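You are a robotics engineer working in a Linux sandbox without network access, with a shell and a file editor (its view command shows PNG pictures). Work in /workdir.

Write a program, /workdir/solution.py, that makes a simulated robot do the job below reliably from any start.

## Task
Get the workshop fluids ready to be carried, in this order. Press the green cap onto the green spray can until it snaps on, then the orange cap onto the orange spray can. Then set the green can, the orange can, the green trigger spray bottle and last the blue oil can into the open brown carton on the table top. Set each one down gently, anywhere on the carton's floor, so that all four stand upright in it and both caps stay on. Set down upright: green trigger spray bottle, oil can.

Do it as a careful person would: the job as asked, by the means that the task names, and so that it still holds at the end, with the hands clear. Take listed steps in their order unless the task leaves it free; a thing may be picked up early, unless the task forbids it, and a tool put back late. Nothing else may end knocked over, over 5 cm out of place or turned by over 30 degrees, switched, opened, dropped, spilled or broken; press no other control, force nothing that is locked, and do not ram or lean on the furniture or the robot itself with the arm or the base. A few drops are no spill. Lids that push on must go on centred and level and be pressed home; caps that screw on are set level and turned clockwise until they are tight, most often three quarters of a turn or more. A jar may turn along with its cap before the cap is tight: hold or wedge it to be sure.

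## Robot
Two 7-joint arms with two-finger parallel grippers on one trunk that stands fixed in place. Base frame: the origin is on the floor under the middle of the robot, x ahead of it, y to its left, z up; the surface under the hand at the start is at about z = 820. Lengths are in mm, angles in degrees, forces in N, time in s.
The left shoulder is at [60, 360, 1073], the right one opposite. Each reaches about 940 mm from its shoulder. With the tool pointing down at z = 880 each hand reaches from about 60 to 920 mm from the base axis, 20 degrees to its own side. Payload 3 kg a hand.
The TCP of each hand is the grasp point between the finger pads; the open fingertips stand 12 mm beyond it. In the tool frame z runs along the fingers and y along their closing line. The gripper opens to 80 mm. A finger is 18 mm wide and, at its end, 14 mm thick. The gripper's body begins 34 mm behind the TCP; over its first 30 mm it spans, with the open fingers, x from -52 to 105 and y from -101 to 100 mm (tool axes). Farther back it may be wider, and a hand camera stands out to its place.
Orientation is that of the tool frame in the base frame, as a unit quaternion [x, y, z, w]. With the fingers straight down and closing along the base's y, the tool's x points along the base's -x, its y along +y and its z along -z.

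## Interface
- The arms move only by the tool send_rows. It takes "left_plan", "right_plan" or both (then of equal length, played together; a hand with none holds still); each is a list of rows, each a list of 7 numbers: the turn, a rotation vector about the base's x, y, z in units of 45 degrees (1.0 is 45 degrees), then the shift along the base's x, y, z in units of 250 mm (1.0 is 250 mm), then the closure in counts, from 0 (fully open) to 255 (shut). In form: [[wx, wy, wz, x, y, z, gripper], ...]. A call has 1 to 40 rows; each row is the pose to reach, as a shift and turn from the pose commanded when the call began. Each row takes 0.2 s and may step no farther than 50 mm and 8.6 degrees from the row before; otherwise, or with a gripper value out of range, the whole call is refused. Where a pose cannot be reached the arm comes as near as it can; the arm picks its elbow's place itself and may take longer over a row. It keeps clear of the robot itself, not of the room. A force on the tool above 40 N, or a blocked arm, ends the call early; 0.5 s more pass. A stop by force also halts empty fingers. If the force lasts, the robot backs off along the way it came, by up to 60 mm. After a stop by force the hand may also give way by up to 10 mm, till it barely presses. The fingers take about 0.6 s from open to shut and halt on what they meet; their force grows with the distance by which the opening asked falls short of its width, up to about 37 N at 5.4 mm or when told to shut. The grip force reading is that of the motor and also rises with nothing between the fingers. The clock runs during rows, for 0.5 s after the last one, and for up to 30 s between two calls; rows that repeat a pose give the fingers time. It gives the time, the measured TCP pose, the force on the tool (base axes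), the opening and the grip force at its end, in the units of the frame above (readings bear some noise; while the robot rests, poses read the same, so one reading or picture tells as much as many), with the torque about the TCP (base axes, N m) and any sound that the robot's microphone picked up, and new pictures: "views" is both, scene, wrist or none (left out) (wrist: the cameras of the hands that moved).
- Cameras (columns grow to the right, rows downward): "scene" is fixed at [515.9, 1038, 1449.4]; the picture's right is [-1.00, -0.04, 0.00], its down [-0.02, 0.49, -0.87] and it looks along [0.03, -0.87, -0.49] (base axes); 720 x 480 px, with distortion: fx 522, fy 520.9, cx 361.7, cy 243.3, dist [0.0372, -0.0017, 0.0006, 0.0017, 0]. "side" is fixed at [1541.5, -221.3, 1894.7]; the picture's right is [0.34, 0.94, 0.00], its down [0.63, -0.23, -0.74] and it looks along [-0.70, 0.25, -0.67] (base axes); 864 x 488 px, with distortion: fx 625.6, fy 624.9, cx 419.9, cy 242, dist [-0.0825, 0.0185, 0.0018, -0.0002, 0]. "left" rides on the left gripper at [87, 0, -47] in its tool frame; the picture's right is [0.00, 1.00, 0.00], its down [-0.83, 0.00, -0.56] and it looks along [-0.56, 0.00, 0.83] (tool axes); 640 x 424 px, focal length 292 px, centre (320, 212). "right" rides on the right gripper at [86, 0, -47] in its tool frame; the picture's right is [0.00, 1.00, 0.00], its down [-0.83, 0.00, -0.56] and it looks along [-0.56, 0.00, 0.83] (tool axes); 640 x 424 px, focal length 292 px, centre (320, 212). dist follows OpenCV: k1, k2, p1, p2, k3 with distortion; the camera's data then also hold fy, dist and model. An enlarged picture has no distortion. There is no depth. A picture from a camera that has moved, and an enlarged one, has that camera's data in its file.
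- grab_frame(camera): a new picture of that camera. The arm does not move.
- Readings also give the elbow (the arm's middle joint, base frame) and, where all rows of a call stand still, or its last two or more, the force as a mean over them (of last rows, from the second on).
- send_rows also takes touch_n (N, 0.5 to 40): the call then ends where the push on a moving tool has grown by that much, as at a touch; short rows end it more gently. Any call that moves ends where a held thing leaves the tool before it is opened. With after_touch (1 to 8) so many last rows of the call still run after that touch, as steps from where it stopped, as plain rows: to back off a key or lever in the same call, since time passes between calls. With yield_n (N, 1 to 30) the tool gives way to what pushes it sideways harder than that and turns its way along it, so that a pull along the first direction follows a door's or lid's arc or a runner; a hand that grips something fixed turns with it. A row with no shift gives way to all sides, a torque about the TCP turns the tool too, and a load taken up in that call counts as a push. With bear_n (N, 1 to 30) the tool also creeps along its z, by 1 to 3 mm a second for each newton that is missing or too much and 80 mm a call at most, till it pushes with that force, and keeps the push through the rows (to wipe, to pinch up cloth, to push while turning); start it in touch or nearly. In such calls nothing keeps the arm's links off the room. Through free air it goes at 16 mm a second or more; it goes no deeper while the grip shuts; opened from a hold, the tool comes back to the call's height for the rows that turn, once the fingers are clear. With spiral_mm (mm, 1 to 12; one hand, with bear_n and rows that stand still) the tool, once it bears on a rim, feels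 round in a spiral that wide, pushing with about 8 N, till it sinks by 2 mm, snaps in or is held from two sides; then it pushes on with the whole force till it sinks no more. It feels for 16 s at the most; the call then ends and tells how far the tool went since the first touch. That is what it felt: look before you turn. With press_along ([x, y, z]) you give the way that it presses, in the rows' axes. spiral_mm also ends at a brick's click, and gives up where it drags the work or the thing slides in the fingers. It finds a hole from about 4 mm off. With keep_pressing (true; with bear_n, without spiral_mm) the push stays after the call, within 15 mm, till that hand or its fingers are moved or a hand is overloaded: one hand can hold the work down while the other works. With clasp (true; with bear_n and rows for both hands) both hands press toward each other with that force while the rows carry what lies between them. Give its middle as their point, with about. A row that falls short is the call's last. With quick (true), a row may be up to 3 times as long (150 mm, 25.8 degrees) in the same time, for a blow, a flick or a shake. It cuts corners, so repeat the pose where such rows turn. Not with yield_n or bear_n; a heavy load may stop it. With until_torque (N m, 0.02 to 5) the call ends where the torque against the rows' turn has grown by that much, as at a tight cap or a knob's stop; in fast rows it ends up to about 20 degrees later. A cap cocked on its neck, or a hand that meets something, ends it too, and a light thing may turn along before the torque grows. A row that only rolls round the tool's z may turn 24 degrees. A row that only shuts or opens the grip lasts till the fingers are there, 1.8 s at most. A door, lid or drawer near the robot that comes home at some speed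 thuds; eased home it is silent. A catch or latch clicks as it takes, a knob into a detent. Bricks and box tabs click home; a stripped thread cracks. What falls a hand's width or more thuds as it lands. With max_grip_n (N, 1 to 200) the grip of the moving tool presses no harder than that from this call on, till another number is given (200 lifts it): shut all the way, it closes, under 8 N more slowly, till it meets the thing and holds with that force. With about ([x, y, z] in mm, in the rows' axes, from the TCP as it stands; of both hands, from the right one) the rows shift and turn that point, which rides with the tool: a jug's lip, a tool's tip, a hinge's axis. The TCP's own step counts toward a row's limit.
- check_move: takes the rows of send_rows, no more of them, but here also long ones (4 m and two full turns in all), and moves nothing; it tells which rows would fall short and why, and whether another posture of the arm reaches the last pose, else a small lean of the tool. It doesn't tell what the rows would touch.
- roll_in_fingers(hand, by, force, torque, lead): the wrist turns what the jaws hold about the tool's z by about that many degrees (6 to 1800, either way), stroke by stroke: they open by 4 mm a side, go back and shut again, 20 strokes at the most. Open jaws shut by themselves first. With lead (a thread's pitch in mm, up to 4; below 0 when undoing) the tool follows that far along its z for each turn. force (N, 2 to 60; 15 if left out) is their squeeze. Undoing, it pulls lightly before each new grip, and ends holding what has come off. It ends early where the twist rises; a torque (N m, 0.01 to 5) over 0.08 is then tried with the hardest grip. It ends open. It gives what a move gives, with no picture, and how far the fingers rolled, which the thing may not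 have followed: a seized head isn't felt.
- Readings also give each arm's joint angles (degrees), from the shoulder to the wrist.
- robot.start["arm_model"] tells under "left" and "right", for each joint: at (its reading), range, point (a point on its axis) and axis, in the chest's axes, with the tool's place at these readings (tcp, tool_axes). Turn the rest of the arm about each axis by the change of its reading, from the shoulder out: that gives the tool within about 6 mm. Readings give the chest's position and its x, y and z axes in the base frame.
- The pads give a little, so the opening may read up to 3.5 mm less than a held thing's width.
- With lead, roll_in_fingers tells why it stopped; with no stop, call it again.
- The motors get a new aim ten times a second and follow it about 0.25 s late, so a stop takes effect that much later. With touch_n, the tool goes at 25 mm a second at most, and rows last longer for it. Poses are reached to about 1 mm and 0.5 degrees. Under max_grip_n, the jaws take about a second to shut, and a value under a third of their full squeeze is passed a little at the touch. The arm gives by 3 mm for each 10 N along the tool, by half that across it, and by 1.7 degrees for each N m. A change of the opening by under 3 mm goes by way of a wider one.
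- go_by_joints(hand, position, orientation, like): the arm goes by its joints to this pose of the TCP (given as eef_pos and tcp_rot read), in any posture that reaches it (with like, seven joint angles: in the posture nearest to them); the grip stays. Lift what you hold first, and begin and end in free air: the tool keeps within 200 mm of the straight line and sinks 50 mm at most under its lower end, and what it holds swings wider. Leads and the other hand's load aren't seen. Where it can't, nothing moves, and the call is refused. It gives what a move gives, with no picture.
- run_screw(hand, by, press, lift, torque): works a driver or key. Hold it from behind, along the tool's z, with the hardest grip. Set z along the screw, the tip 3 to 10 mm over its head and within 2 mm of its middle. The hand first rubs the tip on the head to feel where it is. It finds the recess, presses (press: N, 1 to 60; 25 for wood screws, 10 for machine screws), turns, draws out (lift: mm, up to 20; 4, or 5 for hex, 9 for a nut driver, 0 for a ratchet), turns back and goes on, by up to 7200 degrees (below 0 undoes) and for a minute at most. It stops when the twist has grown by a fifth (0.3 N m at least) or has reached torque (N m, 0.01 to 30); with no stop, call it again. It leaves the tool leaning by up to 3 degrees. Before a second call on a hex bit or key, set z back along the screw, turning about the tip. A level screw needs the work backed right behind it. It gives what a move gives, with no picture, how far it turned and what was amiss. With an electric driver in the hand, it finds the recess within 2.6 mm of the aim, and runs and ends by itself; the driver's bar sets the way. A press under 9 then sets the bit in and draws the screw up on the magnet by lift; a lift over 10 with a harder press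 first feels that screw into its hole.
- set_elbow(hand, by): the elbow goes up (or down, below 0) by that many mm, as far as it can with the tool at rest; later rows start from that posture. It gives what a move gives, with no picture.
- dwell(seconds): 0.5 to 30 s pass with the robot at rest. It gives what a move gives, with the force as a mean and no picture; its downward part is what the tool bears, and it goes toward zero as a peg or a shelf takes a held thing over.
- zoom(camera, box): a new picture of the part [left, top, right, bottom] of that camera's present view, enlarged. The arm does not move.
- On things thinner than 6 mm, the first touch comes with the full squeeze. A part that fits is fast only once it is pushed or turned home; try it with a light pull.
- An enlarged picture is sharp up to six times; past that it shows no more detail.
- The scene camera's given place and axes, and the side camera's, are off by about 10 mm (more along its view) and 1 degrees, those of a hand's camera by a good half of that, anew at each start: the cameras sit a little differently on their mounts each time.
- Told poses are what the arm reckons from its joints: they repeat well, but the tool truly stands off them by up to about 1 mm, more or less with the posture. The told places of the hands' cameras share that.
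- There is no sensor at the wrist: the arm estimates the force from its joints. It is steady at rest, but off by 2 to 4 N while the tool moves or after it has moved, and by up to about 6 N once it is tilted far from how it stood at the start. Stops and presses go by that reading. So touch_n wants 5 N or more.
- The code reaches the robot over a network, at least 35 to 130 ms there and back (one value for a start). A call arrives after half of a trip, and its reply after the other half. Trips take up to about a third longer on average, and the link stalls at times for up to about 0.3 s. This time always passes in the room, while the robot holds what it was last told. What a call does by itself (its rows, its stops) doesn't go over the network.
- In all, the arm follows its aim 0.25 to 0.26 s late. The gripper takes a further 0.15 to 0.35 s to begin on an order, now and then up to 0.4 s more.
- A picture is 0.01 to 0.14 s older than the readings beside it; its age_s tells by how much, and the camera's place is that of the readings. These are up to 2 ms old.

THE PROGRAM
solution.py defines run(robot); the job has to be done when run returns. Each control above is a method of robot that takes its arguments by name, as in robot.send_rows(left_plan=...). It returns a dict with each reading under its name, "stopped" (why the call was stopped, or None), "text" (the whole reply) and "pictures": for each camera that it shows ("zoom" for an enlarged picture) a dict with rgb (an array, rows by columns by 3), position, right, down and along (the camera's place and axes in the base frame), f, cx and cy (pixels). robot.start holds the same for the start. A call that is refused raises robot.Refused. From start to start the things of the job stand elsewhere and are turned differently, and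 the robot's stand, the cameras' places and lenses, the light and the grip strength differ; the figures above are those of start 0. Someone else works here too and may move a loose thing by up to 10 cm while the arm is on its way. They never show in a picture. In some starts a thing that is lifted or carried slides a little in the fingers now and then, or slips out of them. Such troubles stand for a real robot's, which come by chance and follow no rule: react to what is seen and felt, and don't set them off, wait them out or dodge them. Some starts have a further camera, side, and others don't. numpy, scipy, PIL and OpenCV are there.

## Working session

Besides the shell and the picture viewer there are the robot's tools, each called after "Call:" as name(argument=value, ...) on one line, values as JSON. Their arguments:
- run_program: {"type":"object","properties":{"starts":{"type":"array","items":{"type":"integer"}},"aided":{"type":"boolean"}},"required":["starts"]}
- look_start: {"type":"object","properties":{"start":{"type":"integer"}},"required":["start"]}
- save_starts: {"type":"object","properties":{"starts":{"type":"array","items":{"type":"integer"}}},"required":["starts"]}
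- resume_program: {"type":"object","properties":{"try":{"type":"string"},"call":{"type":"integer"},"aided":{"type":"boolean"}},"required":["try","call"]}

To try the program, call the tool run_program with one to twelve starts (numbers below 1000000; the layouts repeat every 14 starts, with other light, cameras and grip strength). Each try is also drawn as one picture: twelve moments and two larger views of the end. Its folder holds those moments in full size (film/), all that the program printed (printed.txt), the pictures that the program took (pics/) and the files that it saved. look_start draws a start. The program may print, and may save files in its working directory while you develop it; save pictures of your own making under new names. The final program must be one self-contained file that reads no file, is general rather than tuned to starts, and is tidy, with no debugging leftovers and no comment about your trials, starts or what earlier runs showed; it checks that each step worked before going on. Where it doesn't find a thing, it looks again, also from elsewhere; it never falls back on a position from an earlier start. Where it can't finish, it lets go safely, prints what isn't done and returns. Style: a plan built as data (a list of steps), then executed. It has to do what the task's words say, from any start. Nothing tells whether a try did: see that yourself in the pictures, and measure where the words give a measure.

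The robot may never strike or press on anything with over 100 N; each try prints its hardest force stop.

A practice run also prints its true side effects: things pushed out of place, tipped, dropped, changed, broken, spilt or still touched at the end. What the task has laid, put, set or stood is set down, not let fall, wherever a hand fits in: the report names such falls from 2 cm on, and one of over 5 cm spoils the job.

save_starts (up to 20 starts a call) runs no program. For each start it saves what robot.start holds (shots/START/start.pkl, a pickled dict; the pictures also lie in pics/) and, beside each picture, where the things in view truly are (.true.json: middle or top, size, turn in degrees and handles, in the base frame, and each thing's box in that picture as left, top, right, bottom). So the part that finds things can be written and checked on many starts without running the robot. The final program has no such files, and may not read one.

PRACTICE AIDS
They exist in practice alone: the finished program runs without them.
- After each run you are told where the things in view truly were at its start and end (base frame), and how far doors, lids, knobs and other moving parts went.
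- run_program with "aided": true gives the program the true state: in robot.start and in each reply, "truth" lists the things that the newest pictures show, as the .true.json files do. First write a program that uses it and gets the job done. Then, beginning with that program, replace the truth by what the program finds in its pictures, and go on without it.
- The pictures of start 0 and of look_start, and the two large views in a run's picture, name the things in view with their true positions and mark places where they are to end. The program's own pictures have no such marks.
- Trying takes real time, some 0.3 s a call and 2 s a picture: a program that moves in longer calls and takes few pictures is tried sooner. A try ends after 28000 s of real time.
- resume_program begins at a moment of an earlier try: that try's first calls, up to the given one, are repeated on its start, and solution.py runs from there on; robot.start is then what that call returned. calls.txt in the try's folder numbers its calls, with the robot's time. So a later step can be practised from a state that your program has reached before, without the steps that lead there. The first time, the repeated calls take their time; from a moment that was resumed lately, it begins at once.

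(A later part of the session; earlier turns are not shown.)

```bash
cd /workdir; cat parts/p5* parts/p6*
```

```text
# ---------------------------------------------------------------- pictures

CHANNEL_GAINS = np.float32([1.0, 1.4, 0.9])
NUDGE = 125.0    # how far someone else may move a thing


def finger_model(opening, tool):
    """The two fingers and their links, a little too large."""
    parts = []
    for side in (1, -1):
        tip = [(x, y, z) for x in (-11, 11) for y in (-3, 16) for z in (-18, 13)]
        link = [(x, y, z) for x in (-12, 13) for y, z in ((0, -2), (18, 4), (0, -50), (48, -50))]
        parts += [Part("robot", np.add(points, (0, opening / 2, 0)) * (1, side, 1)) for points in (tip, link)]
    return Thing("fingers", Kind(parts, hand_solids(opening)[-2:]), *tool)


def arm_model(arm, pose, elbow):
    """A whole arm, as it stands in the way of the other hand's camera."""
    hand = [pose[:3] + (box[:3] + box[3:6] * CORNERS) @ tool_axes(pose).T for box in hand_solids(OPEN)]
    links = [(np.reshape(balls, (-1, 1, 3)) + 80 * BALL).reshape(-1, 3)
             for balls in ([*arm.posture(pose)[0], elbow], [elbow, arm.shoulder])]
    return Thing("arm", Kind([Part("robot", points) for points in hand + links], [drum(1, 0, 1)]), 0 * UP, np.eye(3))


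def sample(image, pixels):
    pixels = np.float32(pixels)
    return cv2.remap(image, pixels[..., 0], pixels[..., 1], cv2.INTER_LINEAR, borderMode=cv2.BORDER_REPLICATE)


@dataclass
class Camera:
    """How a hand's camera is turned and shifted against its told place, and the tint that the bench has in it."""
    mount: np.ndarray = field(default_factory=lambda: np.zeros(6))
    bench: np.ndarray = field(default_factory=lambda: np.zeros(2))


class View:
    """One picture of a hand's camera. The blockers are the robot's own parts and what it holds."""

    def __init__(self, picture, camera, blockers):
        self.camera, self.blockers, self.rgb = camera, blockers, picture["rgb"]
        self.size = np.array(self.rgb.shape[1::-1])
        self.focal, self.middle = picture["f"], np.array([picture["cx"], picture["cy"]])
        axes = Rotation.from_matrix(np.transpose([picture["right"], picture["down"], picture["along"]]))
        self.told = np.array(picture["position"]), axes.as_matrix()
        self.remount(camera.mount)

    def remount(self, mount):
        place, axes = self.told
        self.eye = place + axes @ mount[3:6]
        self.axes = axes @ Rotation.from_rotvec(mount[:3], degrees=True).as_matrix()

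    @cached_property
    def shades(self):
        """The logarithms of the brightness, of red over green and of blue over green."""
        red, green, blue = cv2.split(cv2.GaussianBlur(np.float32(self.rgb), (0, 0), 0.8))
        return cv2.merge([np.log((red + green + blue) / 3 + 25),
                          np.log((red + 6) / (green + 6)), np.log((blue + 6) / (green + 6))])

    @cached_property
    def hues(self):
        """For each of the hues, how surely each pixel has it."""
        red, blue = cv2.split(self.shades[..., 1:] - np.float32(self.camera.bench))
        warmth, redness = 0.55 * red - 0.83 * blue, 0.83 * red + 0.55 * blue
        glare, bleach = ramp(np.float32(self.rgb[..., 0]), 180, 235), ramp(np.float32(self.rgb[..., 1]), 220, 250)
        return {"green": ramp(redness, -0.15, -0.33) * ramp(red, -0.08, -0.22),
                "orange": ramp(red + 0.21 * glare, 0.27, 0.38) * ramp(blue, 0.2, 0.05),
                "blue": ramp(blue, 0.50, 0.66) * ramp(red, 0, -0.1),
                "yellow": ramp(blue - 0.4 * bleach, -0.45, -0.7) * ramp(np.abs(red - 0.05 + 0.2 * bleach), 0.33, 0.22),
                "grey": ramp(warmth, -0.12, -0.24) * ramp(np.abs(redness), 0.2, 0.1),
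                "wood": ramp(np.hypot(red, blue), 0.22, 0.14)}

    def depth(self, points):
        return (points - self.eye) @ self.axes[:, 2]

    def project(self, points):
        local = (points - self.eye) @ self.axes
        return self.middle + self.focal * local[..., :2] / np.maximum(local[..., 2:], 1)

    def rays(self, pixels):
        flat = (pixels - self.middle) / self.focal
        return unit(np.concatenate([flat, np.ones_like(flat[..., :1])], -1)) @ self.axes.T

    def on_level(self, pixels, height):
        rays = self.rays(pixels)
        return self.eye + rays * (height - self.eye[2]) / rays[..., 2:]

    def shows(self, pixels, margin=2):
        return ((pixels > margin) & (pixels < self.size - 1 - margin)).all(-1)

    def first_hits(self, pixels, things):
        """For each pixel, the number of the part that it shows (-1 for none) and that part's distance."""
        rays = self.rays(pixels)
        depths = np.array([part.depths(thing.to_local(self.eye), rays @ thing.axes)
                           for thing in things for part in thing.kind.parts])
        nearest = depths.min(0)
        return np.where(np.isfinite(nearest), depths.argmin(0), -1), nearest

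    def scene(self, thing, others):
        """The thing, followed by all that may hide it."""
        return [thing] + [other for other in (*self.blockers, *others) if other.name != thing.name]

    @cached_property
    def uncovered(self):
        """An image that is 0 where a blocker is seen, and 1 elsewhere."""
        image = np.ones(self.rgb.shape[:2], np.float32)
        for points in (blocker.to_base(part.points) for blocker in self.blockers for part in blocker.kind.parts):
            pixels = np.int32(self.project(points[self.depth(points) > 15]))
            if len(pixels) > 2:
                cv2.fillConvexPoly(image, cv2.convexHull(pixels), 0)
        return image

    def level(self, image, corner, cell, size):
        """The image laid on a level grid with this corner, and where on that grid it can be trusted."""
        x, y, z = corner - self.eye
        lens = np.array([[self.focal, 0, self.middle[0]], [0, self.focal, self.middle[1]], [0, 0, 1]])
        matrix = lens @ self.axes.T @ [[cell, 0, x], [0, cell, y], [0, 0, z]]
        image, uncovered = (cv2.warpPerspective(source, matrix, size, flags=cv2.INTER_LINEAR | cv2.WARP_INVERSE_MAP)
                            for source in (image, self.uncovered))
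        x, y = np.float32(x + cell * np.arange(size[0])), np.float32(y + cell * np.arange(size[1]))[:, None]
        ahead = x * self.axes[0, 2] + y * self.axes[1, 2] + z * self.axes[2, 2] > 0
        return image, (uncovered > 0.99) & ahead & (np.hypot(x, y) < -1.8 * z)


class Bench:
    """Level slices over the bench that tell what some views together see at each place."""
    CELL, MARGIN = 5.0, 48
    XS, YS = np.arange(150, 1080, CELL), np.arange(-780, 780, CELL)

    def __init__(self, views):
        self.views, self.slices = views, {}

    @classmethod
    def lay(cls, view, image, height, fine):
        return view.level(image, np.array([cls.XS[0], cls.YS[0], height]), cls.CELL / fine,
                          (fine * len(cls.XS), fine * len(cls.YS)))

    def slice(self, channel, height):
        """The share of the views that see a hue there or, for "edges", the direction in which they see edges."""
        if (channel, height) not in self.slices:
            total, count = 0, 0.7
            for view in self.views:
                if channel == "edges":
                    image, seen = self.lay(view, view.shades * CHANNEL_GAINS, height, 3)
                    dx, dy = cv2.Sobel(image, -1, 1, 0), cv2.Sobel(image, -1, 0, 1)
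                    xx, xy, yy = (cv2.transform(a * b, np.ones((1, 3))) for a, b in ((dx, dx), (dx, dy), (dy, dy)))
                    grain = cv2.GaussianBlur(cv2.merge([part / (xx + yy + 0.3) for part in (xx - yy, 2 * xy)]), (0, 0), 1.3)
                    value, seen = grain[::3, ::3] @ np.complex64([1, 1j]), seen[::3, ::3]
                else:
                    value, seen = self.lay(view, view.hues[channel], height, 1)
                total, count = total + seen * value, count + np.float32(seen)
            self.slices[channel, height] = np.pad(total / count, self.MARGIN)
        return self.slices[channel, height]

    def bare_places(self):
        """Places on the bench with nothing but its wood around them."""
        wood = self.slice("wood", TABLE)[self.MARGIN:-self.MARGIN, self.MARGIN:-self.MARGIN]
        bare = np.pad(cv2.medianBlur(np.uint8(wood > 0.45), 3)[1:-1, 1:-1], 1)
        room = cv2.distanceTransform(bare, cv2.DIST_L2, 5)[::10, ::10] * self.CELL
        return [np.array([self.XS[10 * j], self.YS[10 * i], TABLE]) for i, j in np.argwhere(room > 75)]

    def scores(self, thing):
        """How well the thing's marks agree with the views for each shift of it along the bench."""
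        total = np.zeros((len(self.YS), len(self.XS)), np.float32)
        for channel, point, weight, tangent in thing.kind.marks:
            x, y, z = thing.to_base(point)
            layer = 12
            if channel == "edges":
                layer, weight = 2, -weight * complex(*(thing.axes @ tangent)[:2]).conjugate() ** 2
            if z > TABLE:
                image = self.slice(channel, TABLE + layer * ((z - TABLE) // layer + 0.5))
                i, j = self.MARGIN + round(y / self.CELL), self.MARGIN + round(x / self.CELL)
                total += (weight * image[i:i + len(self.YS), j:j + len(self.XS)]).real
        return total

    def guesses(self, postures, count, apart=8, near=None):
        """The likeliest places, some cells apart, for a thing that is given in several postures at the origin."""
        scores = np.array([self.scores(posture) for posture in postures])
        if near is not None:
            scores[:, np.hypot(self.XS - near[0], self.YS[:, None] - near[1]) > NUDGE] = -np.inf
        found = []
        for _ in range(count):
            k, i, j = np.unravel_index(scores.argmax(), scores.shape)
            found.append(replace(postures[k], place=postures[k].place + [self.XS[j], self.YS[i], 0]))
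            alike = [np.trace(posture.axes.T @ postures[k].axes) > 2.7 for posture in postures]
            scores[alike, max(i - apart, 0):i + apart + 1, max(j - apart, 0):j + apart + 1] = -np.inf
        return found


def bench_matches(views, reach):
    """Pixels of two views that show the same spot of the bench's pattern, for each pair of views."""
    half, fine = 13, 3
    border, maps, matches = half + reach + 1, [], []
    for view in views:
        image, seen = Bench.lay(view, view.shades[..., 0], TABLE, fine)
        pattern = np.tanh((cv2.GaussianBlur(image, (0, 0), 0.7) - cv2.GaussianBlur(image, (0, 0), 4.5)) / 0.04)
        seen = cv2.erode(np.uint8(seen), np.ones((2 * half + 9,) * 2))
        maps.append((pattern, np.pad(seen[border:-border, border:-border], border)))
    for (i, (first, seen)), (j, (second, seen_too)) in itertools.combinations(enumerate(maps), 2):
        corners = cv2.goodFeaturesToTrack(first, 300, 0.003, 15, mask=seen & seen_too, blockSize=13)
        pairs = []
        for x, y in [] if corners is None else np.int32(corners[:, 0]):
            patch, area = (image[y - r:y + r + 1, x - r:x + r + 1] for image, r in ((first, half), (second, half + reach)))
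            likeness = cv2.matchTemplate(area, patch, cv2.TM_CCOEFF_NORMED)
            _, best, _, (u, v) = cv2.minMaxLoc(likeness)
            if best > 0.7 and 0 < min(u, v) and max(u, v) < 2 * reach:
                near = likeness[v - 1:v + 2, u - 1:u + 2]
                mixed = (near[0, 2] + near[2, 0] - near[0, 0] - near[2, 2]) / 4
                bend = [[2 * best - near[1, 0] - near[1, 2], mixed], [mixed, 2 * best - near[0, 1] - near[2, 1]]]
                if np.linalg.eigvalsh(bend)[0] > 0.02:
                    peak = np.linalg.solve(bend, [near[1, 2] - near[1, 0], near[2, 1] - near[0, 1]]) / 2
                    pairs.append([(x, y, 0), (x + u - reach + peak[0], y + v - reach + peak[1], 0)])
        if pairs:
            spots = np.array(pairs) * Bench.CELL / fine + [Bench.XS[0], Bench.YS[0], TABLE]
            matches.append((views[i], views[i].project(spots[:, 0]), views[j], views[j].project(spots[:, 1])))
    return matches


def calibrate(camera, views):
    """Finds the bench's tint in this camera, and the mount with which its views agree on the bench's pattern."""
    tints = np.concatenate([view.shades[::6, ::6, 1:].reshape(-1, 2) for view in views])
    warmth = tints[:, 0] - tints[:, 1]
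    camera.bench = np.median(tints[warmth >= np.quantile(warmth, 0.75)], 0)
    for _ in range(12):
        camera.bench = tints[np.argsort(np.linalg.norm(tints - camera.bench, axis=1))[:len(tints) // 5]].mean(0)

    def misses(mount, matches):
        for view in views:
            view.remount(mount)
        errors = [0.3 * mount / [1, 1, 1, 10, 10, 10]]
        for first, pixels, second, other_pixels in matches:
            a, b = first.on_level(pixels, TABLE), second.on_level(other_pixels, TABLE)
            parallax = unit((a - first.eye) / (TABLE - first.eye[2]) - (b - second.eye) / (TABLE - second.eye[2]))
            errors += [dot(a - b, parallax), np.cross(a - b, parallax)[:, 2]]
        return np.concatenate(errors)

    for reach, scales in ((15, (5, 2, 1)), (4, (0.7, 0.4))):
        matches = bench_matches(views, reach)
        for scale in scales:
            camera.mount = least_squares(misses, camera.mount, loss="cauchy", f_scale=scale,
                                         x_scale=[0.1, 0.1, 0.1, 1, 1, 1], args=(matches,)).x
        for view in views:
            view.remount(camera.mount)
# ---------------------------------------------------------------- finding things

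# The merit is the share of the model's outline that lies on edges, less where its colours are wrong.
# The size counts the points of the outline that the views show.
Fit = namedtuple("Fit", "thing merit size")

FAINT_EDGE = 0.03


def silhouette(view, part, thing):
    """Points along the part's outline as the view sees it, and the outward normals in the picture."""
    corners = thing.to_base(part.points)
    depth = view.depth(corners)
    pixels = view.project(corners)
    if depth.min() < 10 or (pixels.max(0) < 0).any() or (pixels.min(0) > view.size).any():
        return np.empty((0, 3)), np.empty((0, 2))
    first = cv2.convexHull(np.float32(pixels), returnPoints=False)[:, 0]
    second = np.roll(first, -1)
    sides = pixels[second] - pixels[first]
    ends = np.r_[0, np.cumsum(np.linalg.norm(sides, axis=1))]
    spacing = max(3.5, min(part.radius, 60) / 12 * view.focal / depth.mean())
    along = np.arange(spacing / 2, ends[-1], spacing)
    k = np.searchsorted(ends, along) - 1
    share = (along - ends[k]) / (ends[k + 1] - ends[k])
    near, far = (1 - share) / depth[first[k]], share / depth[second[k]]
    points = corners[first[k]] + (far / (near + far))[:, None] * (corners[second[k]] - corners[first[k]])
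    return points, unit(sides[k])[:, ::-1] * [1, -1]


class Edges:
    """The visible outline of a thing's model in some views, and the edges that the pictures show across it."""

    def __init__(self, thing, views, others, reach):
        self.thing = thing
        self.offsets = np.arange(-reach, reach + 0.1, 0.5)
        found = [self.trace(view, others) for view in views]
        self.motion, self.pixel, self.strength = (np.concatenate(column) for column in zip(*found))

    def trace(self, view, others):
        thing, parts = self.thing, self.thing.kind.parts
        outlines = [silhouette(view, part, thing) for part in parts]
        points, normals = (np.concatenate(column) for column in zip(*outlines))
        owner = np.repeat(np.arange(len(parts)), [len(outline[0]) for outline in outlines])
        pixels = view.project(points)
        keep = view.shows(pixels, 4)
        if keep.any():
            scene = view.scene(thing, others)
            colours = np.array([part.colour for one in scene for part in one.kind.parts] + [""])
            probes = pixels + np.array([-0.6, 1.5, 4])[:, None, None] * normals
            hits, distance = (column.reshape(3, -1) for column in view.first_hits(probes.reshape(-1, 2), scene))
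            keep &= (hits[0] == owner) & ((colours[hits[1]] != colours[owner]) | (colours[owner] == "brown"))
            keep &= ((hits[1:] < len(parts)) | (distance[1:] > distance[0])).all(0)
        if not keep.any():
            return np.empty((0, 6)), np.empty(0), np.empty((0, len(self.offsets)))
        points, normals, owner, pixels = points[keep], normals[keep], owner[keep], pixels[keep]

        pixel = view.depth(points) / view.focal
        slant = dot(normals, pixels - view.middle) / view.focal
        across = np.c_[normals, -slant] @ view.axes.T
        motion = np.c_[across, np.cross(points - thing.middle, across) * np.pi / 180]

        line = pixels[:, None] + (self.offsets / pixel[:, None])[..., None] * normals[:, None]
        step = np.maximum(1, 0.4 / pixel)[:, None, None] * normals[:, None]
        side = step[..., ::-1] * [1, -1]
        patch = {(i, j): sample(view.shades, line + i * step + 1.5 * j * side) * CHANNEL_GAINS
                 for i in (-1, 1) for j in (-1, 1)}
        over = ((patch[1, 1] + patch[1, -1] - patch[-1, 1] - patch[-1, -1]) ** 2).sum(-1) / 4
        beside = ((patch[1, 1] - patch[1, -1] + patch[-1, 1] - patch[-1, -1]) ** 2).sum(-1) / 4
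        padded = np.pad(over, ((0, 0), (1, 1)), constant_values=np.inf)
        strength = over / (over + 2 * beside + (2 * FAINT_EDGE) ** 2)
        strength *= (over >= padded[:, :-2]) & (over > padded[:, 2:]) & view.shows(line)
        for hue in set(VIVID) & set(colours[owner]):
            rows = colours[owner] == hue
            within, without = (sample(view.hues[hue], line[rows] + k * step[rows]) for k in (-2.5, 2.5))
            strength[rows] *= 0.15 + 0.85 * ramp(within - without, 0, 0.6)
        return motion, pixel, strength

    def blur(self, slack):
        return np.hypot(slack, 0.6 * self.pixel)[:, None]

    def weights(self, step, slack):
        misses = self.offsets - (self.motion @ step)[:, None]
        return self.strength * np.exp(-0.5 * (misses / self.blur(slack)) ** 2)

    def support(self, step):
        """The share of the outline that lies on edges once the thing has made this step."""
        return float(self.weights(step, 1.2).max(1).mean())

    def best_step(self, steps):
        """Of many steps, the one that lays most of the outline on edges."""
        near = np.maximum.reduce([np.roll(np.pad(self.strength, ((0, 0), (6, 6))), k, 1) * np.exp(-k * k / 24)
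                                  for k in range(-5, 6)])
        rows = np.arange(len(near))[::len(near) // 700 + 1]
        cells = np.int32((np.float32(self.motion[rows] @ steps.T) - self.offsets[0]) * 2 + 6.5)
        return steps[near[rows[:, None], np.clip(cells, 0, near.shape[1] - 1)].sum(0).argmax()]

    def settle(self, step, freedom, slacks):
        """Draws the outline to the nearest edges by a mixture of the steps in `freedom`."""
        motion = self.motion @ freedom.T
        for slack in slacks:
            weights = self.weights(step, slack)
            total = weights.sum(1) + 1e-9
            trust = 0.1 * total / (total + 0.15) / self.blur(slack)[:, 0] ** 2
            step = np.linalg.solve(motion.T * trust @ motion + np.eye(len(freedom)),
                                   motion.T @ (trust * (weights @ self.offsets) / total)) @ freedom
        return step


def hues_seen(thing, views, others):
    """For each colour of the model and each hue, how surely the pixels that show that colour have that hue."""
    corners = thing.to_base(np.concatenate([part.points for part in thing.kind.parts]))
    colours, values = [], []
    for view in views:
        pixels = np.clip(view.project(corners), 0, view.size - 1)
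        pixels = np.linspace(pixels.min(0), pixels.max(0), 18)
        pixels = np.stack(np.meshgrid(*pixels.T), -1).reshape(-1, 2)
        hits = view.first_hits(pixels, view.scene(thing, others))[0]
        own = (hits >= 0) & (hits < len(thing.kind.parts))
        colours += [thing.kind.parts[k].colour for k in hits[own]]
        values.append([view.hues[hue][tuple(np.int32(pixels[own].round()).T[::-1])] for hue in HUES])
    values = np.concatenate(values, 1)
    return {colour: dict(zip(HUES, values[:, np.array(colours) == colour])) for colour in set(colours)}


def label_of(can, views, others):
    """The name of a bare can by the colour of its label, or None if that is not clear."""
    label = hues_seen(can, views, others).get("label")
    lead = label["green"].mean() - label["orange"].mean() if label else 0
    return None if abs(lead) < 0.012 else "green can" if lead > 0 else "orange can"


def fit(thing, views, others, freedom):
    """Moves a thing till its outline lies on the edges, by up to each of the steps (shift, turn) in `freedom`."""
    freedom = np.array(freedom, float)
    arms = thing.to_base(thing.kind.cloud) - thing.middle
    reaches = [np.linalg.norm(step[:3] + np.cross(np.radians(step[3:]), arms), axis=1).max() for step in freedom]
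    shares = [np.linspace(-1, 1, 2 * min(int(reach / 2), 6) + 1) if reach > 2 else [0] for reach in reaches[:3]]
    steps = np.array(list(itertools.product(*shares))) @ freedom[:3]
    for span in (round(max(reaches)) + 4, 7, 5):
        edges = Edges(thing, views, others, span)
        if len(edges.pixel) < 12:
            return Fit(thing, 0.0, 0)
        step = edges.settle(edges.best_step(steps), freedom, (2, 1.5, 1.5, 1, 1, 0.7, 0.7))
        thing, steps = thing.moved(step), np.zeros((1, 6))
    vivid = [hues[colour] for colour, hues in hues_seen(thing, views, others).items() if colour in VIVID]
    coloured = ramp(np.concatenate(vivid).mean(), 0, 0.55) if vivid else 1
    return Fit(thing, edges.support(step) * coloured, len(edges.pixel))


def fit_resting(thing, views, others, reach):
    """Fits a thing that may have slid and turned on its support by about `reach`."""
    spin = np.degrees(reach / np.linalg.norm((thing.to_base(thing.kind.cloud) - thing.middle)[:, :2], axis=1).max())
    return fit(thing, views, others, np.diag([reach, reach, 0, 0, 0, spin])[[0, 1] if thing.is_round else [0, 1, 5]])


def fit_held(thing, view, others, tool):
    """Fits a thing that may have slid between the fingers, or swung about their closing line."""
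    closing = tool[1][:, 1]
    down, ahead, across = (np.r_[shift, 0, 0, 0] for shift in (14 * UP, 6 * np.cross(closing, UP), 2 * closing))

    def swung(start, angle):
        middle = tool[0] + Rotation.from_rotvec(angle * closing, degrees=True).apply(start.middle - tool[0])
        swing = np.r_[np.cross(np.radians(9) * closing, middle - tool[0]), 9 * closing]
        result = fit(start.moved(np.r_[middle - start.middle, angle * closing]), [view], others, [down, ahead, swing, across])
        return result._replace(merit=result.merit - 0.08)

    def best(fits):
        return max(fits, key=lambda result: result.merit * ramp(result.size, 0, 40))

    starts = (thing, thing.moved(-1.5 * down))
    result = best([fit(start, [view], others, [down, ahead, across]) for start in starts])
    if result.merit < 0.5:
        result = best([result] + [swung(start, angle) for start in starts for angle in range(-36, 37, 12)])
    return result


def turned_right(cap, views, others):
    """The cap with its closed end up if its upper end is lit, and with its hollow up if that end is dark."""
    foot, contrasts = cap.middle - CAP_HEIGHT / 2 * UP, []
    top, wall = (foot + np.concatenate([ring(*size) for size in sizes])
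                 for sizes in (((45, 8), (45, 16), (45, 22)), ((15, 32.5), (25, 32.3), (33, 32.1))))
    for view in views:
        shades = []
        for points in (top, wall[dot(unit((wall - foot) * [1, 1, 0]), unit(view.eye - wall)) > 0.25]):
            pixels = view.project(points)
            seen = (view.first_hits(pixels, view.scene(cap, others))[0] == 0) & view.shows(pixels)
            if seen.sum() > 10:
                shades.append(np.median(sample(view.shades, pixels[None, seen])[..., 0]))
        if len(shades) == 2:
            contrasts.append(shades[0] - shades[1])
    if contrasts and (np.median(contrasts) > 0.08) != (cap.tilt < 90):
        return cap.moved([0, 0, 0, 0, 180, 0])
    return cap


def postures(name, kind, upright):
    """The ways in which a thing may rest on the bench at the origin: upright, or else toppled."""
    turns = np.arange(0, 180, 2.5) if name == "carton" else np.arange(0, 360, 12)
    if upright:
        tilts = [np.eye(3)]
    elif kind.round:
        tilts = [about_y(90), about_y(180)]
    else:
        tilts = [about_y(95) @ about_z(roll) for roll in (90, -90)]
    corners, found = np.concatenate([part.points for part in kind.parts]), []
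    for tilt in tilts:
        lowest = (corners @ tilt[2]).min()
        for turn in [0] if kind.round and abs(tilt[2, 2]) > 0.99 else turns:
            thing = Thing(name, kind, (TABLE - lowest) * UP, about_z(turn) @ tilt)
            found.append(replace(thing, place=thing.place - thing.middle * [1, 1, 0]))
    return found


def overlap(thing, others):
    """How deep the thing's model reaches into the others, leaving out what sits on top of it."""
    points = thing.to_base(thing.kind.cloud)
    return max([-solid_distance(other.kind.solids, other.to_local(points)).min()
                for other in others if abs(other.bottom - thing.bottom) < 100], default=0)
```

```bash
cd /workdir; ls runs | tail -14; cat dev/spy.py; cat runs/023_start98/printed.txt; cat runs/023_start98/trace.txt | cut -c1-220 | sed -n 1,200p
```

```text
022_start85
022_start86
023_start87
023_start88
023_start89
023_start90
023_start91
023_start92
023_start93
023_start94
023_start95
023_start96
023_start97
023_start98


# ---- development logger
_Job, _print = Job, print
def run(robot):
    import pickle, traceback, time
    trace, log, true = [], [], {}
    state = dict(last=robot.start)
    NAMES={'chain lube can':'green can','brake cleaner can':'orange can','empty brake carton':'carton','spray bottle':'spray bottle','oil can':'oil can','lid':'lid'}
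    def note(r):
        lids=[]
        for t in r.get('truth') or []:
            n=NAMES.get(t['name'])
            if n=='lid': lids.append(t)
            elif n: true[n]=t
        if lids: true['lids']=lids
    def say(*a):
        line=' '.join(map(str,a)); trace.append('## '+line)
        if not line.startswith('done'): _print(round(state['last']['clock']), line[:150])
    globals()['print']=say
    job=Job(robot); send=job.arms.send; look=job.scene.look
    def spy(rows,**o):
        r=send(rows,**o); l=state['last']=job.arms.reading; note(l); h=list(rows)[0]
        extra=[x for x in l['text'].split('\n') if not x.startswith(('left_','right_','clock','chest','left joints','right joints','stopped'))]
        trace.append(f"{l['clock']} {h[0]} {job.arms.pose(h).round(1).tolist()} F{l[h+'_contact_force']} w{l[h+'_grip_width']} {(r or '')[16:110]} {[e for e in extra if 'so far' not in e] or ''}")
        return r
    job.arms.send=spy
    grab=robot.grab_frame
    class R:
        def grab_frame(s,**k):
            r=grab(**k); note(r); state['pic']=r['pictures'][k['camera']]; return r
    job.scene.robot=R()
    def pack(t): return (t.name,t.kind is CAPPED.get(t.name),t.place,t.axes)
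    def spy_look(h):
        v=look(h); sc=job.scene
        log.append(dict(cam=h,pic=state['pic'],true=dict(true),things=[pack(t) for t in sc.things.values()],held=sc.load and pack(sc.held()),snapped=set(sc.snapped),
                        tag=traceback.extract_stack()[-2].name if traceback.extract_stack()[-2].name!='<listcomp>' else traceback.extract_stack()[-3].name,last={k:x for k,x in job.arms.reading.items() if k not in('pictures','arm_model')}))
        trace.append(f'look {len(log)-1} {h} {log[-1]["tag"]}'); return v
    job.scene.look=spy_look
    locate=job.scene.locate
    def spy_locate(views,*a):
        m=locate(views,*a); trace.append(f'locate {len(views.views)} missing {m} '+' '.join(f'{n}{t.place.round().astype(int).tolist()}y{t.yaw:.0f}t{t.tilt:.0f}' for n,t in job.scene.things.items())); return m
    job.scene.locate=spy_locate
    try: job.execute(PLAN)
    except Exception as e:
        _print('CRASH',traceback.format_exc()[-400:]); trace.append(traceback.format_exc())
    pickle.dump(dict(log=log,cams={h:(c.mount,c.bench) for h,c in job.scene.cameras.items()},start={k:x for k,x in robot.start.items() if k!='pictures'}),open('log.pkl','wb')); open('trace.txt','w').write('\n'.join(trace))
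134 trouble: the right hand has nothing in its fingers
200 trouble: cannot find the green cap and the green can
283 trouble: cannot find the green cap and the green can
356 trouble: cannot find the green cap and the green can
427 trouble: cannot find the green cap and the green can
493 trouble: cannot find the green cap and the green can
524 not done: set the green can into the carton
524 not done: set the orange can into the carton
524 not done: set the spray bottle into the carton
524 not done: set the oil can into the carton
look 0 left survey
look 1 right survey
2.1 l [590.1, 200.1, 1229.7, -15.2, -24.1] F[-0.5, 0.7, -2.2] w80.1  
look 2 left survey
look 3 right survey
5.6 l [619.3, 229.5, 1280.1, 60.2, -20.0] F[-0.8, -1.3, -2.1] w80.1  
look 4 left survey
look 5 right survey
8.6 l [450.3, 330.9, 1300.3, -0.1, -14.8] F[2.8, -0.6, -2.6] w80.1  
look 6 left survey
look 7 right survey
12.1 l [600.5, 419.5, 1279.7, -79.9, -15.1] F[-0.5, -0.3, -1.6] w80.1  
look 8 left survey
look 9 right survey
15.7 l [679.9, 300.4, 1219.7, -165.2, -4.8] F[-1.1, -0.6, -2.8] w80.1  
look 10 left survey
look 11 right survey
locate 12 missing [] carton[791, 94, 820]y90t0 spray bottle[550, 206, 820]y-99t0 oil can[488, 68, 820]y-179t0 green cap[610, -157, 820]y0t0 green can[792, -264, 820]y0t0 orange cap[601, 344, 820]y0t0 orange can[671, 584,
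30.9 l [540.0, 385.2, 1235.7, -107.4, 6.4] F[1.2, -2.0, -3.0] w80.1  
33.5 l [399.7, 469.3, 1249.1, -50.0, 18.2] F[0.7, -1.4, -4.3] w80.1  
34.8 l [399.5, 470.3, 1250.3, -50.1, 17.8] F[0.0, -1.8, -3.3] w80.1  
37.8 r [644.8, -228.2, 1091.5, 92.5, -2.6] F[0.3, -0.5, 1.6] w80.1  
40.8 r [610.3, -156.6, 962.7, 20.1, -0.1] F[1.0, 0.8, 0.9] w80.1  
42.3 r [609.5, -156.7, 925.3, 20.1, -0.1] F[0.0, 0.1, 1.0] w80.1  
look 12 right take
43.7 r [610.4, -156.1, 910.4, 19.7, 0.3] F[0.2, 0.5, 1.1] w80.1  
47.7 r [609.6, -155.8, 839.5, 20.0, 0.1] F[0.4, 0.3, 1.5] w80.1  
look 13 right take
49.8 r [609.6, -155.8, 839.6, 20.0, 0.0] F[0.0, 0.2, 1.7] w65.5  
51.4 r [609.6, -155.8, 869.3, 20.0, 0.0] F[-0.3, -0.1, -0.3] w65.5  
53.1 r [609.2, -156.3, 963.7, 20.0, 0.1] F[0.7, 0.3, 1.5] w65.5  
54.9 r [710.7, -207.9, 1007.6, 15.1, -0.1] F[-1.4, 0.0, 1.3] w65.5  
56.7 r [811.4, -259.8, 1054.8, 10.1, 0.1] F[0.7, -0.8, 0.0] w65.5  
57.9 r [812.2, -260.8, 1053.2, 10.1, 0.1] F[0.6, -0.5, -0.3] w65.5  
look 14 right cap
59.6 r [792.0, -263.6, 1009.8, 10.1, -0.2] F[0.6, 0.9, 2.2] w65.5  
60.9 r [793.5, -264.1, 1008.7, 9.6, 0.1] F[0.6, 0.3, 2.4] w65.5  
look 15 right cap
63.9 r [792.5, -263.9, 970.9, 10.1, 0.1] F[1.9, -1.3, 2.8] w65.5 1 (right hand): the force on the tool changed by as much as was asked; the commanded pose now  
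65.5 r [793.1, -263.7, 969.6, 10.0, 0.4] F[1.7, -0.9, 4.0] w65.5  (right hand): the force on the tool changed by as much as was asked; the commanded pose now l ['heard: snap']
66.9 r [793.1, -263.8, 968.5, 10.0, -0.1] F[1.5, -0.6, 1.7] w79.4  
68.9 r [793.1, -264.3, 1054.2, 10.0, -0.1] F[1.3, 0.0, -0.5] w79.4  
look 16 right let_go
## done: press the green cap onto the green can
72.1 r [596.1, -367.1, 1151.4, 29.8, 9.3] F[0.8, 1.4, 2.4] w79.4  
74.3 r [399.5, -469.8, 1250.6, 50.1, 17.7] F[-1.0, 0.1, 0.4] w79.4  
77.5 l [500.5, 407.4, 1105.9, 27.4, -7.8] F[1.6, -2.2, -2.3] w80.1  
80.8 l [600.3, 344.4, 963.8, 104.9, -34.2] F[-2.9, -1.0, -3.1] w80.1  
82.0 l [601.6, 343.5, 935.1, 105.3, -34.1] F[0.0, -0.4, -1.4] w80.1  
look 17 left take
83.4 l [599.7, 344.8, 919.1, 104.9, -34.2] F[-0.6, -0.6, -1.3] w80.1  
87.4 l [599.6, 344.3, 851.0, 104.8, -33.7] F[-0.4, -1.7, -0.7] w80.1  
look 18 left take
89.5 l [599.6, 344.3, 851.1, 104.8, -33.8] F[-0.5, -1.9, -1.0] w64.8  
91.1 l [599.9, 344.0, 880.7, 104.8, -33.8] F[-0.7, -0.6, -4.6] w64.8  
92.8 l [599.3, 344.2, 969.0, 104.9, -33.9] F[-0.3, -0.7, -3.9] w64.8  
95.0 l [636.4, 491.2, 1039.4, 97.4, -33.9] F[-0.6, -1.9, -3.0] w64.8  
97.0 l [670.7, 637.9, 1065.6, 89.9, -33.4] F[-0.1, -1.0, -3.4] w64.8  
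98.3 l [671.6, 638.0, 1065.6, 89.8, -33.9] F[-0.3, -0.3, -4.1] w64.8  
look 19 left cap
100.2 l [670.4, 584.0, 1019.9, 90.4, -33.9] F[-0.2, -1.2, -2.7] w64.8  
look 20 left cap
101.5 l [670.2, 584.0, 1020.8, 89.9, -33.9] F[0.0, -2.0, -2.7] w64.8  
104.3 l [670.5, 584.2, 982.1, 89.9, -33.9] F[0.9, -0.6, -1.2] w64.8 1 (left hand): the force on the tool changed by as much as was asked; the commanded pose now l 
105.9 l [670.5, 584.4, 981.0, 89.9, -33.8] F[0.9, 0.3, -3.1] w64.8  (left hand): the force on the tool changed by as much as was asked; the commanded pose now li ['heard: snap']
107.3 l [669.9, 584.1, 979.9, 89.9, -34.0] F[0.7, -0.3, -2.9] w79.8  
109.3 l [670.0, 583.9, 1065.1, 90.0, -33.9] F[-0.4, 0.2, -4.8] w79.8  
look 21 left let_go
## done: press the orange cap onto the orange can
114.6 l [535.6, 527.1, 1157.8, 20.0, -8.3] F[2.0, -0.5, -2.8] w79.8  
117.8 l [399.3, 470.3, 1250.1, -49.7, 18.2] F[0.7, -0.8, -3.4] w79.8  
119.0 l [399.6, 469.2, 1249.8, -50.1, 18.2] F[0.5, -1.8, -3.1] w79.8  
121.3 r [596.7, -366.0, 1156.6, 52.4, 25.8] F[-1.0, 0.6, 0.2] w79.4  
123.7 r [792.2, -263.4, 1065.7, 55.2, 33.8] F[-0.4, 0.0, -0.4] w79.4  
124.9 r [793.1, -263.4, 1064.4, 54.7, 34.3] F[-0.4, 0.0, 0.5] w79.4  
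look 22 right take
126.3 r [791.8, -263.5, 1049.1, 55.2, 34.2] F[-0.6, 2.5, 0.4] w79.4  
130.3 r [791.9, -262.2, 979.3, 55.2, 33.8] F[-0.2, -0.4, 2.2] w79.4  
look 23 right take
131.9 r [792.1, -262.3, 979.4, 54.8, 33.9] F[-0.1, -0.9, 1.5] w65.5  
133.6 r [792.1, -261.9, 1009.8, 54.7, 33.8] F[-0.5, 1.8, -0.8] w65.5  
## trouble: the right hand has nothing in its fingers
138.7 r [791.8, -262.4, 1097.7, 54.8, 33.9] F[0.6, 0.8, 1.4] w79.8  ['heard: thud, thud']
140.4 r [791.6, -262.4, 1137.9, 54.8, 33.9] F[0.3, 0.8, 0.6] w79.8  
142.6 r [596.0, -366.6, 1193.7, 52.4, 26.1] F[0.4, 1.1, -1.3] w79.8  
144.8 r [399.4, -470.0, 1249.9, 50.0, 17.8] F[1.3, 0.1, 1.0] w79.8  
146.1 r [400.3, -469.1, 1250.1, 50.1, 17.8] F[0.7, -0.1, 0.6] w79.8  
look 24 left survey
look 25 right survey
148.9 l [590.3, 200.0, 1230.3, -14.9, -23.9] F[2.3, -0.1, -1.9] w79.8  
look 26 left survey
look 27 right survey
152.4 l [620.2, 230.3, 1280.4, 59.9, -20.0] F[0.5, 1.0, -2.3] w79.8  
look 28 left survey
look 29 right survey
155.4 l [449.3, 330.0, 1299.2, -0.1, -14.9] F[1.4, -1.9, -2.1] w79.8  
look 30 left survey
look 31 right survey
158.9 l [600.2, 419.8, 1280.3, -80.0, -15.3] F[0.5, -1.2, -1.9] w79.8  
look 32 left survey
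look 33 right survey
162.6 l [679.9, 299.7, 1220.2, -165.0, -4.9] F[3.2, 0.0, -1.5] w79.8  
look 34 left survey
look 35 right survey
locate 12 missing ['green cap', 'green can'] carton[791, 94, 820]y90t0 spray bottle[550, 206, 820]y-99t0 oil can[488, 68, 820]y-179t0 orange can[672, 585, 820]y0t0
194.8 l [745.6, 242.6, 1203.6, -53.7, -8.9] F[1.5, -0.9, -2.9] w79.8  ['left hand out of reach, approached as far as the arm can: row 16 (row 16: the arm is stretched; short by 5.0 mm and 6.0 degrees)', 'right hand out o
look 36 left survey
look 37 right survey
198.0 l [559.9, 560.0, 1219.4, 9.8, -10.0] F[2.0, -0.1, -1.7] w79.8  
look 38 left survey
look 39 right survey
200.5 l [379.8, 419.3, 1249.7, 30.0, -35.1] F[0.4, 1.1, -3.4] w79.8  
look 40 left survey
look 41 right survey
locate 18 missing ['green cap', 'green can'] carton[791, 94, 820]y90t0 spray bottle[550, 206, 820]y-99t0 oil can[488, 68, 820]y-179t0 orange can[672, 585, 820]y0t0
## trouble: cannot find the green cap and the green can
233.2 l [389.9, 445.2, 1250.1, -10.0, -8.5] F[0.7, -0.3, -1.5] w79.8  
235.6 l [400.6, 469.9, 1250.3, -49.9, 18.0] F[-1.2, -1.1, -3.2] w79.8  
236.8 l [399.2, 470.4, 1250.2, -49.9, 18.0] F[-0.5, -1.0, -3.2] w79.8  
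239.3 r [389.7, -444.8, 1249.6, 9.8, -8.7] F[0.1, 1.1, 1.3] w79.8  
241.7 r [400.6, -469.6, 1249.9, 50.0, 18.2] F[0.3, 1.0, 0.4] w79.8  
242.9 r [399.9, -470.1, 1250.0, 50.0, 17.9] F[0.9, 1.5, 0.1] w79.8  
look 42 left survey
look 43 right survey
245.9 l [589.7, 200.5, 1229.2, -15.0, -23.9] F[0.8, -0.1, -3.2] w79.8  
look 44 left survey
look 45 right survey
249.4 l [620.1, 229.4, 1280.3, 59.8, -19.9] F[0.5, -0.2, -4.7] w79.8  
look 46 left survey
look 47 right survey
252.4 l [450.6, 330.1, 1300.4, -0.2, -15.1] F[1.9, -1.1, -2.8] w79.8  
look 48 left survey
look 49 right survey
255.8 l [599.7, 420.6, 1280.3, -79.6, -15.2] F[-0.9, -0.5, -2.8] w79.8  
look 50 left survey
look 51 right survey
259.5 l [679.6, 299.4, 1219.1, -165.1, -4.8] F[1.7, 1.1, -1.8] w79.8  
look 52 left survey
look 53 right survey
locate 12 missing ['green cap', 'green can'] carton[792, 94, 820]y90t0 spray bottle[550, 206, 820]y-99t0 oil can[488, 68, 820]y-179t0 orange can[672, 585, 820]y0t0
277.5 l [745.9, 242.4, 1203.7, -53.8, -9.0] F[1.9, -0.1, -2.1] w79.8  ['left hand out of reach, approached as far as the arm can: row 16 (row 16: the arm is stretched; short by 5.0 mm and 6.0 degrees)', 'right hand out o
look 54 left survey
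look 55 right survey
280.6 l [559.0, 560.4, 1219.6, 9.9, -9.8] F[1.3, -0.5, -2.9] w79.8  
look 56 left survey
look 57 right survey
283.1 l [380.6, 420.3, 1250.1, 30.1, -35.2] F[0.5, 0.9, -3.8] w79.8  
look 58 left survey
look 59 right survey
locate 18 missing ['green cap', 'green can'] carton[792, 94, 820]y90t0 spray bottle[550, 206, 820]y-99t0 oil can[488, 68, 820]y-179t0 orange can[672, 585, 820]y0t0
## trouble: cannot find the green cap and the green can
306.4 l [390.1, 444.5, 1250.5, -10.1, -8.7] F[0.7, -2.9, -5.1] w79.8  
308.9 l [400.1, 470.6, 1249.6, -50.1, 18.0] F[0.7, -2.2, -4.2] w79.8  
310.1 l [400.1, 470.1, 1250.0, -50.0, 18.0] F[0.4, -1.0, -4.9] w79.8  
312.5 r [389.7, -445.0, 1250.1, 10.1, -8.4] F[0.2, 0.5, 1.2] w79.8  
314.9 r [400.2, -470.2, 1250.5, 50.0, 17.8] F[-1.3, 2.0, 1.2] w79.8  
look 60 left survey
look 61 right survey
318.5 l [590.4, 198.8, 1229.3, -15.1, -23.8] F[2.3, 0.9, -2.2] w79.8  
look 62 left survey
look 63 right survey
322.0 l [619.9, 230.9, 1279.9, 60.1, -20.0] F[0.8, -0.1, -2.9] w79.8  
look 64 left survey
look 65 right survey
325.0 l [449.9, 329.9, 1299.6, 0.2, -15.1] F[-0.1, 0.9, -2.6] w79.8  
look 66 left survey
look 67 right survey
329.2 l [600.1, 420.0, 1280.8, -80.0, -15.4] F[0.6, -1.8, -2.1] w79.8  
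look 68 left survey
look 69 right survey
332.9 l [679.6, 300.4, 1220.3, -165.3, -4.8] F[0.4, -0.7, -2.3] w79.8  
look 70 left survey
look 71 right survey
locate 12 missing ['green cap', 'green can'] carton[792, 94, 820]y90t0 spray bottle[550, 206, 820]y-99t0 oil can[488, 68, 820]y-179t0 orange can[672, 585, 820]y0t0
350.8 l [744.8, 242.6, 1202.7, -53.3, -9.0] F[1.1, -1.1, -3.2] w79.8  ['left hand out of reach, approached as far as the arm can: row 17 (row 17: the arm is stretched; short by 6.0 mm and 6.0 degrees)', 'right hand out o
look 72 left survey
look 73 right survey
353.8 l [560.4, 560.2, 1220.1, 10.0, -9.8] F[0.7, -1.2, -3.3] w79.8  
look 74 left survey
look 75 right survey
356.3 l [379.5, 420.1, 1250.1, 30.1, -35.2] F[2.7, 2.8, -4.4] w79.8  
look 76 left survey
look 77 right survey
locate 18 missing ['green cap', 'green can'] carton[791, 94, 820]y90t0 spray bottle[550, 206, 820]y-99t0 oil can[488, 68, 820]y-179t0 orange can[672, 585, 820]y0t0
## trouble: cannot find the green cap and the green can
378.2 l [389.7, 444.7, 1249.8, -10.1, -8.5] F[0.5, -0.7, -1.3] w79.8  
380.6 l [400.4, 470.1, 1249.7, -50.0, 18.0] F[1.5, -2.9, -1.5] w79.8  
383.1 r [390.5, -444.6, 1250.1, 9.8, -8.6] F[0.9, 1.9, 0.6] w79.8  
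385.5 r [399.8, -470.6, 1249.7, 49.9, 18.2] F[0.5, 1.1, 0.8] w79.8  
386.7 r [400.2, -469.2, 1249.5, 50.0, 18.1] F[0.5, 0.9, 1.4] w79.8  
look 78 left survey
look 79 right survey
389.9 l [590.1, 199.6, 1230.0, -14.9, -24.2] F[0.4, 1.1, -2.7] w79.8  
look 80 left survey
look 81 right survey
393.4 l [619.7, 230.3, 1280.5, 59.9, -19.9] F[-1.2, -0.3, -3.3] w79.8  
look 82 left survey
look 83 right survey
396.5 l [450.1, 330.4, 1299.9, -0.1, -14.8] F[1.7, 1.0, -3.5] w79.8  
look 84 left survey
```

```bash
cd /workdir; for d in runs/0*_start*; do s=${d##*start}; if [ $s -lt 1000 ] && [ -f $d/trace.txt ] && grep -q "nothing in its fingers\|left the tool" $d/trace.txt; then echo "== $d"; grep -n -B2 -A2 "nothing in its fingers" $d/trace.txt | cut -c1-170 | head -7; grep -c "^## done" $d/trace.txt; grep "^## not done" $d/trace.txt | wc -l; fi; done 2>&1 | head -190
```

```text
== runs/008_start14
0
0
== runs/008_start17
0
0
== runs/009_start19
0
0
== runs/011_start18
1
5
== runs/012_start28
6
0
== runs/014_start45
33-52.9 r [591.5, -340.8, 1086.6, 47.6, -0.3] F[-1.1, 1.0, 0.0] w65.3  
34-55.2 r [600.1, -429.6, 962.9, -0.1, 0.0] F[-1.5, 0.7, -0.3] w57.7  ['heard: thud']
35:## trouble: the right hand has nothing in its fingers
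36-59.2 r [600.3, -429.8, 945.2, -0.1, -0.1] F[-1.7, -0.1, 0.3] w79.9  
37-62.1 r [600.3, -429.7, 1126.1, -0.1, -0.1] F[0.3, -0.3, -1.6] w79.9  
0
6
== runs/019_start56
53-85.3 l [598.7, 343.8, 880.0, 104.7, -33.9] F[0.7, -1.5, -0.1] w64.7  
54-87.0 l [598.9, 344.0, 968.0, 104.7, -34.0] F[-1.4, -0.4, -1.6] w64.7  
55:## trouble: the left hand has nothing in its fingers
56-92.7 l [633.5, 490.6, 1038.4, 97.3, -34.0] F[0.5, 0.9, -1.2] w79.7  
57-94.8 l [633.1, 490.9, 1138.5, 97.3, -34.0] F[1.2, -2.2, -0.6] w79.7  
--
88-148.3 l [615.7, 476.1, 869.9, 35.2, -0.1] F[1.2, -1.2, -0.2] w65.4  
5
1
== runs/019_start60
30-47.2 r [569.6, -248.2, 873.3, 115.0, 15.0] F[-2.0, -0.5, 0.1] w65.6  
31-48.9 r [569.5, -247.9, 962.8, 115.0, 15.0] F[-0.4, -1.3, 0.3] w65.6  
32:## trouble: the right hand has nothing in its fingers
33-54.8 r [705.8, -299.6, 1011.0, 57.5, 15.2] F[-0.8, -0.5, 0.6] w80.1  
34-57.4 r [705.5, -299.7, 1130.9, 57.5, 15.2] F[-0.8, -0.4, -0.4] w80.1  
6
0
== runs/019_start62
119-198.8 l [336.8, 91.9, 1055.7, -73.4, 0.1] F[-0.7, 0.1, -7.0] w23.8  
120-200.6 l [336.6, 91.3, 1144.4, -73.4, 0.1] F[0.9, -1.4, -5.9] w23.8  
121:## trouble: the left hand has nothing in its fingers
122-205.9 l [483.4, 92.7, 1283.3, -74.0, 0.3] F[0.5, -1.2, -0.9] w80.0  
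123-208.0 l [441.6, 281.5, 1266.4, -61.8, 9.4] F[0.7, -0.9, -2.7] w80.0  
6
0
== runs/021_start71
120-198.0 l [408.2, 64.2, 1026.5, -21.7, -0.0] F[1.0, -1.5, 0.4] w23.8  
121-199.6 l [407.8, 64.2, 1056.1, -21.7, -0.0] F[-0.8, -0.3, -5.1] w23.8  
122:## trouble: the left hand has nothing in its fingers
123-205.9 l [407.9, 64.7, 1144.8, -21.7, -0.0] F[-0.7, -1.2, -0.5] w80.0  
124-207.9 l [403.7, 267.4, 1197.3, -35.8, 9.1] F[-2.5, 0.1, 0.8] w80.0  
--
178-301.3 r [444.4, -104.4, 951.5, -22.0, -30.1] F[1.9, 1.5, 0.7] w17.1  
6
0
== runs/021_start72
123-204.8 l [596.3, 223.0, 1144.8, -51.7, 0.2] F[-0.3, 1.2, -6.0] w23.8  
124-206.8 l [573.6, 67.3, 1145.4, -86.1, -0.2] F[-0.5, 2.1, -6.0] w23.8  
125:## trouble: the left hand has nothing in its fingers
126-211.1 l [560.0, -26.6, 1150.3, -107.4, -0.0] F[-1.2, 3.0, 1.4] w79.9  
127-213.7 l [479.5, 221.8, 1200.4, -78.5, 9.1] F[-0.7, 1.7, 1.4] w79.9  
4
2
== runs/022_start82
57-93.4 r [607.3, -377.0, 877.8, 99.8, 28.1] F[0.3, -1.1, -1.3] w64.4  
58-95.2 r [607.3, -377.2, 966.4, 99.8, 28.1] F[-1.9, -1.8, -0.9] w64.4  
59:## trouble: the right hand has nothing in its fingers
60-101.5 r [739.6, -446.9, 1014.2, 45.0, 28.1] F[-0.3, 0.3, 0.5] w80.0  
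61-103.9 r [739.3, -447.0, 1134.0, 45.0, 28.1] F[0.1, -1.3, -0.3] w80.0  
6
0
== runs/023_start94
121-205.1 l [377.5, 122.3, 1025.6, -0.7, -0.0] F[-1.6, -1.2, -0.4] w24.0  
122-206.7 l [377.7, 122.3, 1056.0, -0.6, 0.2] F[-1.0, -0.4, -4.9] w24.0  
123:## trouble: the left hand has nothing in its fingers
124-210.0 l [377.2, 122.8, 1143.9, -0.6, 0.2] F[-1.7, 0.4, -0.2] w80.0  ['heard: thud']
125-212.1 l [388.6, 296.2, 1197.0, -25.3, 9.2] F[-1.0, -0.2, 0.3] w80.0  
4
2
== runs/023_start96
52-83.1 l [601.0, 121.9, 869.7, -25.5, -0.0] F[-0.9, 0.9, 1.1] w65.5  
53-84.8 l [601.1, 121.4, 963.3, -25.5, -0.3] F[1.1, -0.4, -0.3] w65.5  
54:## trouble: the left hand has nothing in its fingers
55-90.3 l [648.2, 198.9, 1033.3, -17.4, 0.4] F[0.0, 0.0, 0.8] w79.6  
56-92.5 l [647.9, 198.6, 1133.5, -17.4, 0.4] F[0.4, -0.1, -0.7] w79.6  
6
0
== runs/023_start98
80-131.9 r [792.1, -262.3, 979.4, 54.8, 33.9] F[-0.1, -0.9, 1.5] w65.5  
81-133.6 r [792.1, -261.9, 1009.8, 54.7, 33.8] F[-0.5, 1.8, -0.8] w65.5  
82:## trouble: the right hand has nothing in its fingers
83-138.7 r [791.8, -262.4, 1097.7, 54.8, 33.9] F[0.6, 0.8, 1.4] w79.8  ['heard: thud, thud']
84-140.4 r [791.6, -262.4, 1137.9, 54.8, 33.9] F[0.3, 0.8, 0.6] w79.8  
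2
4
```

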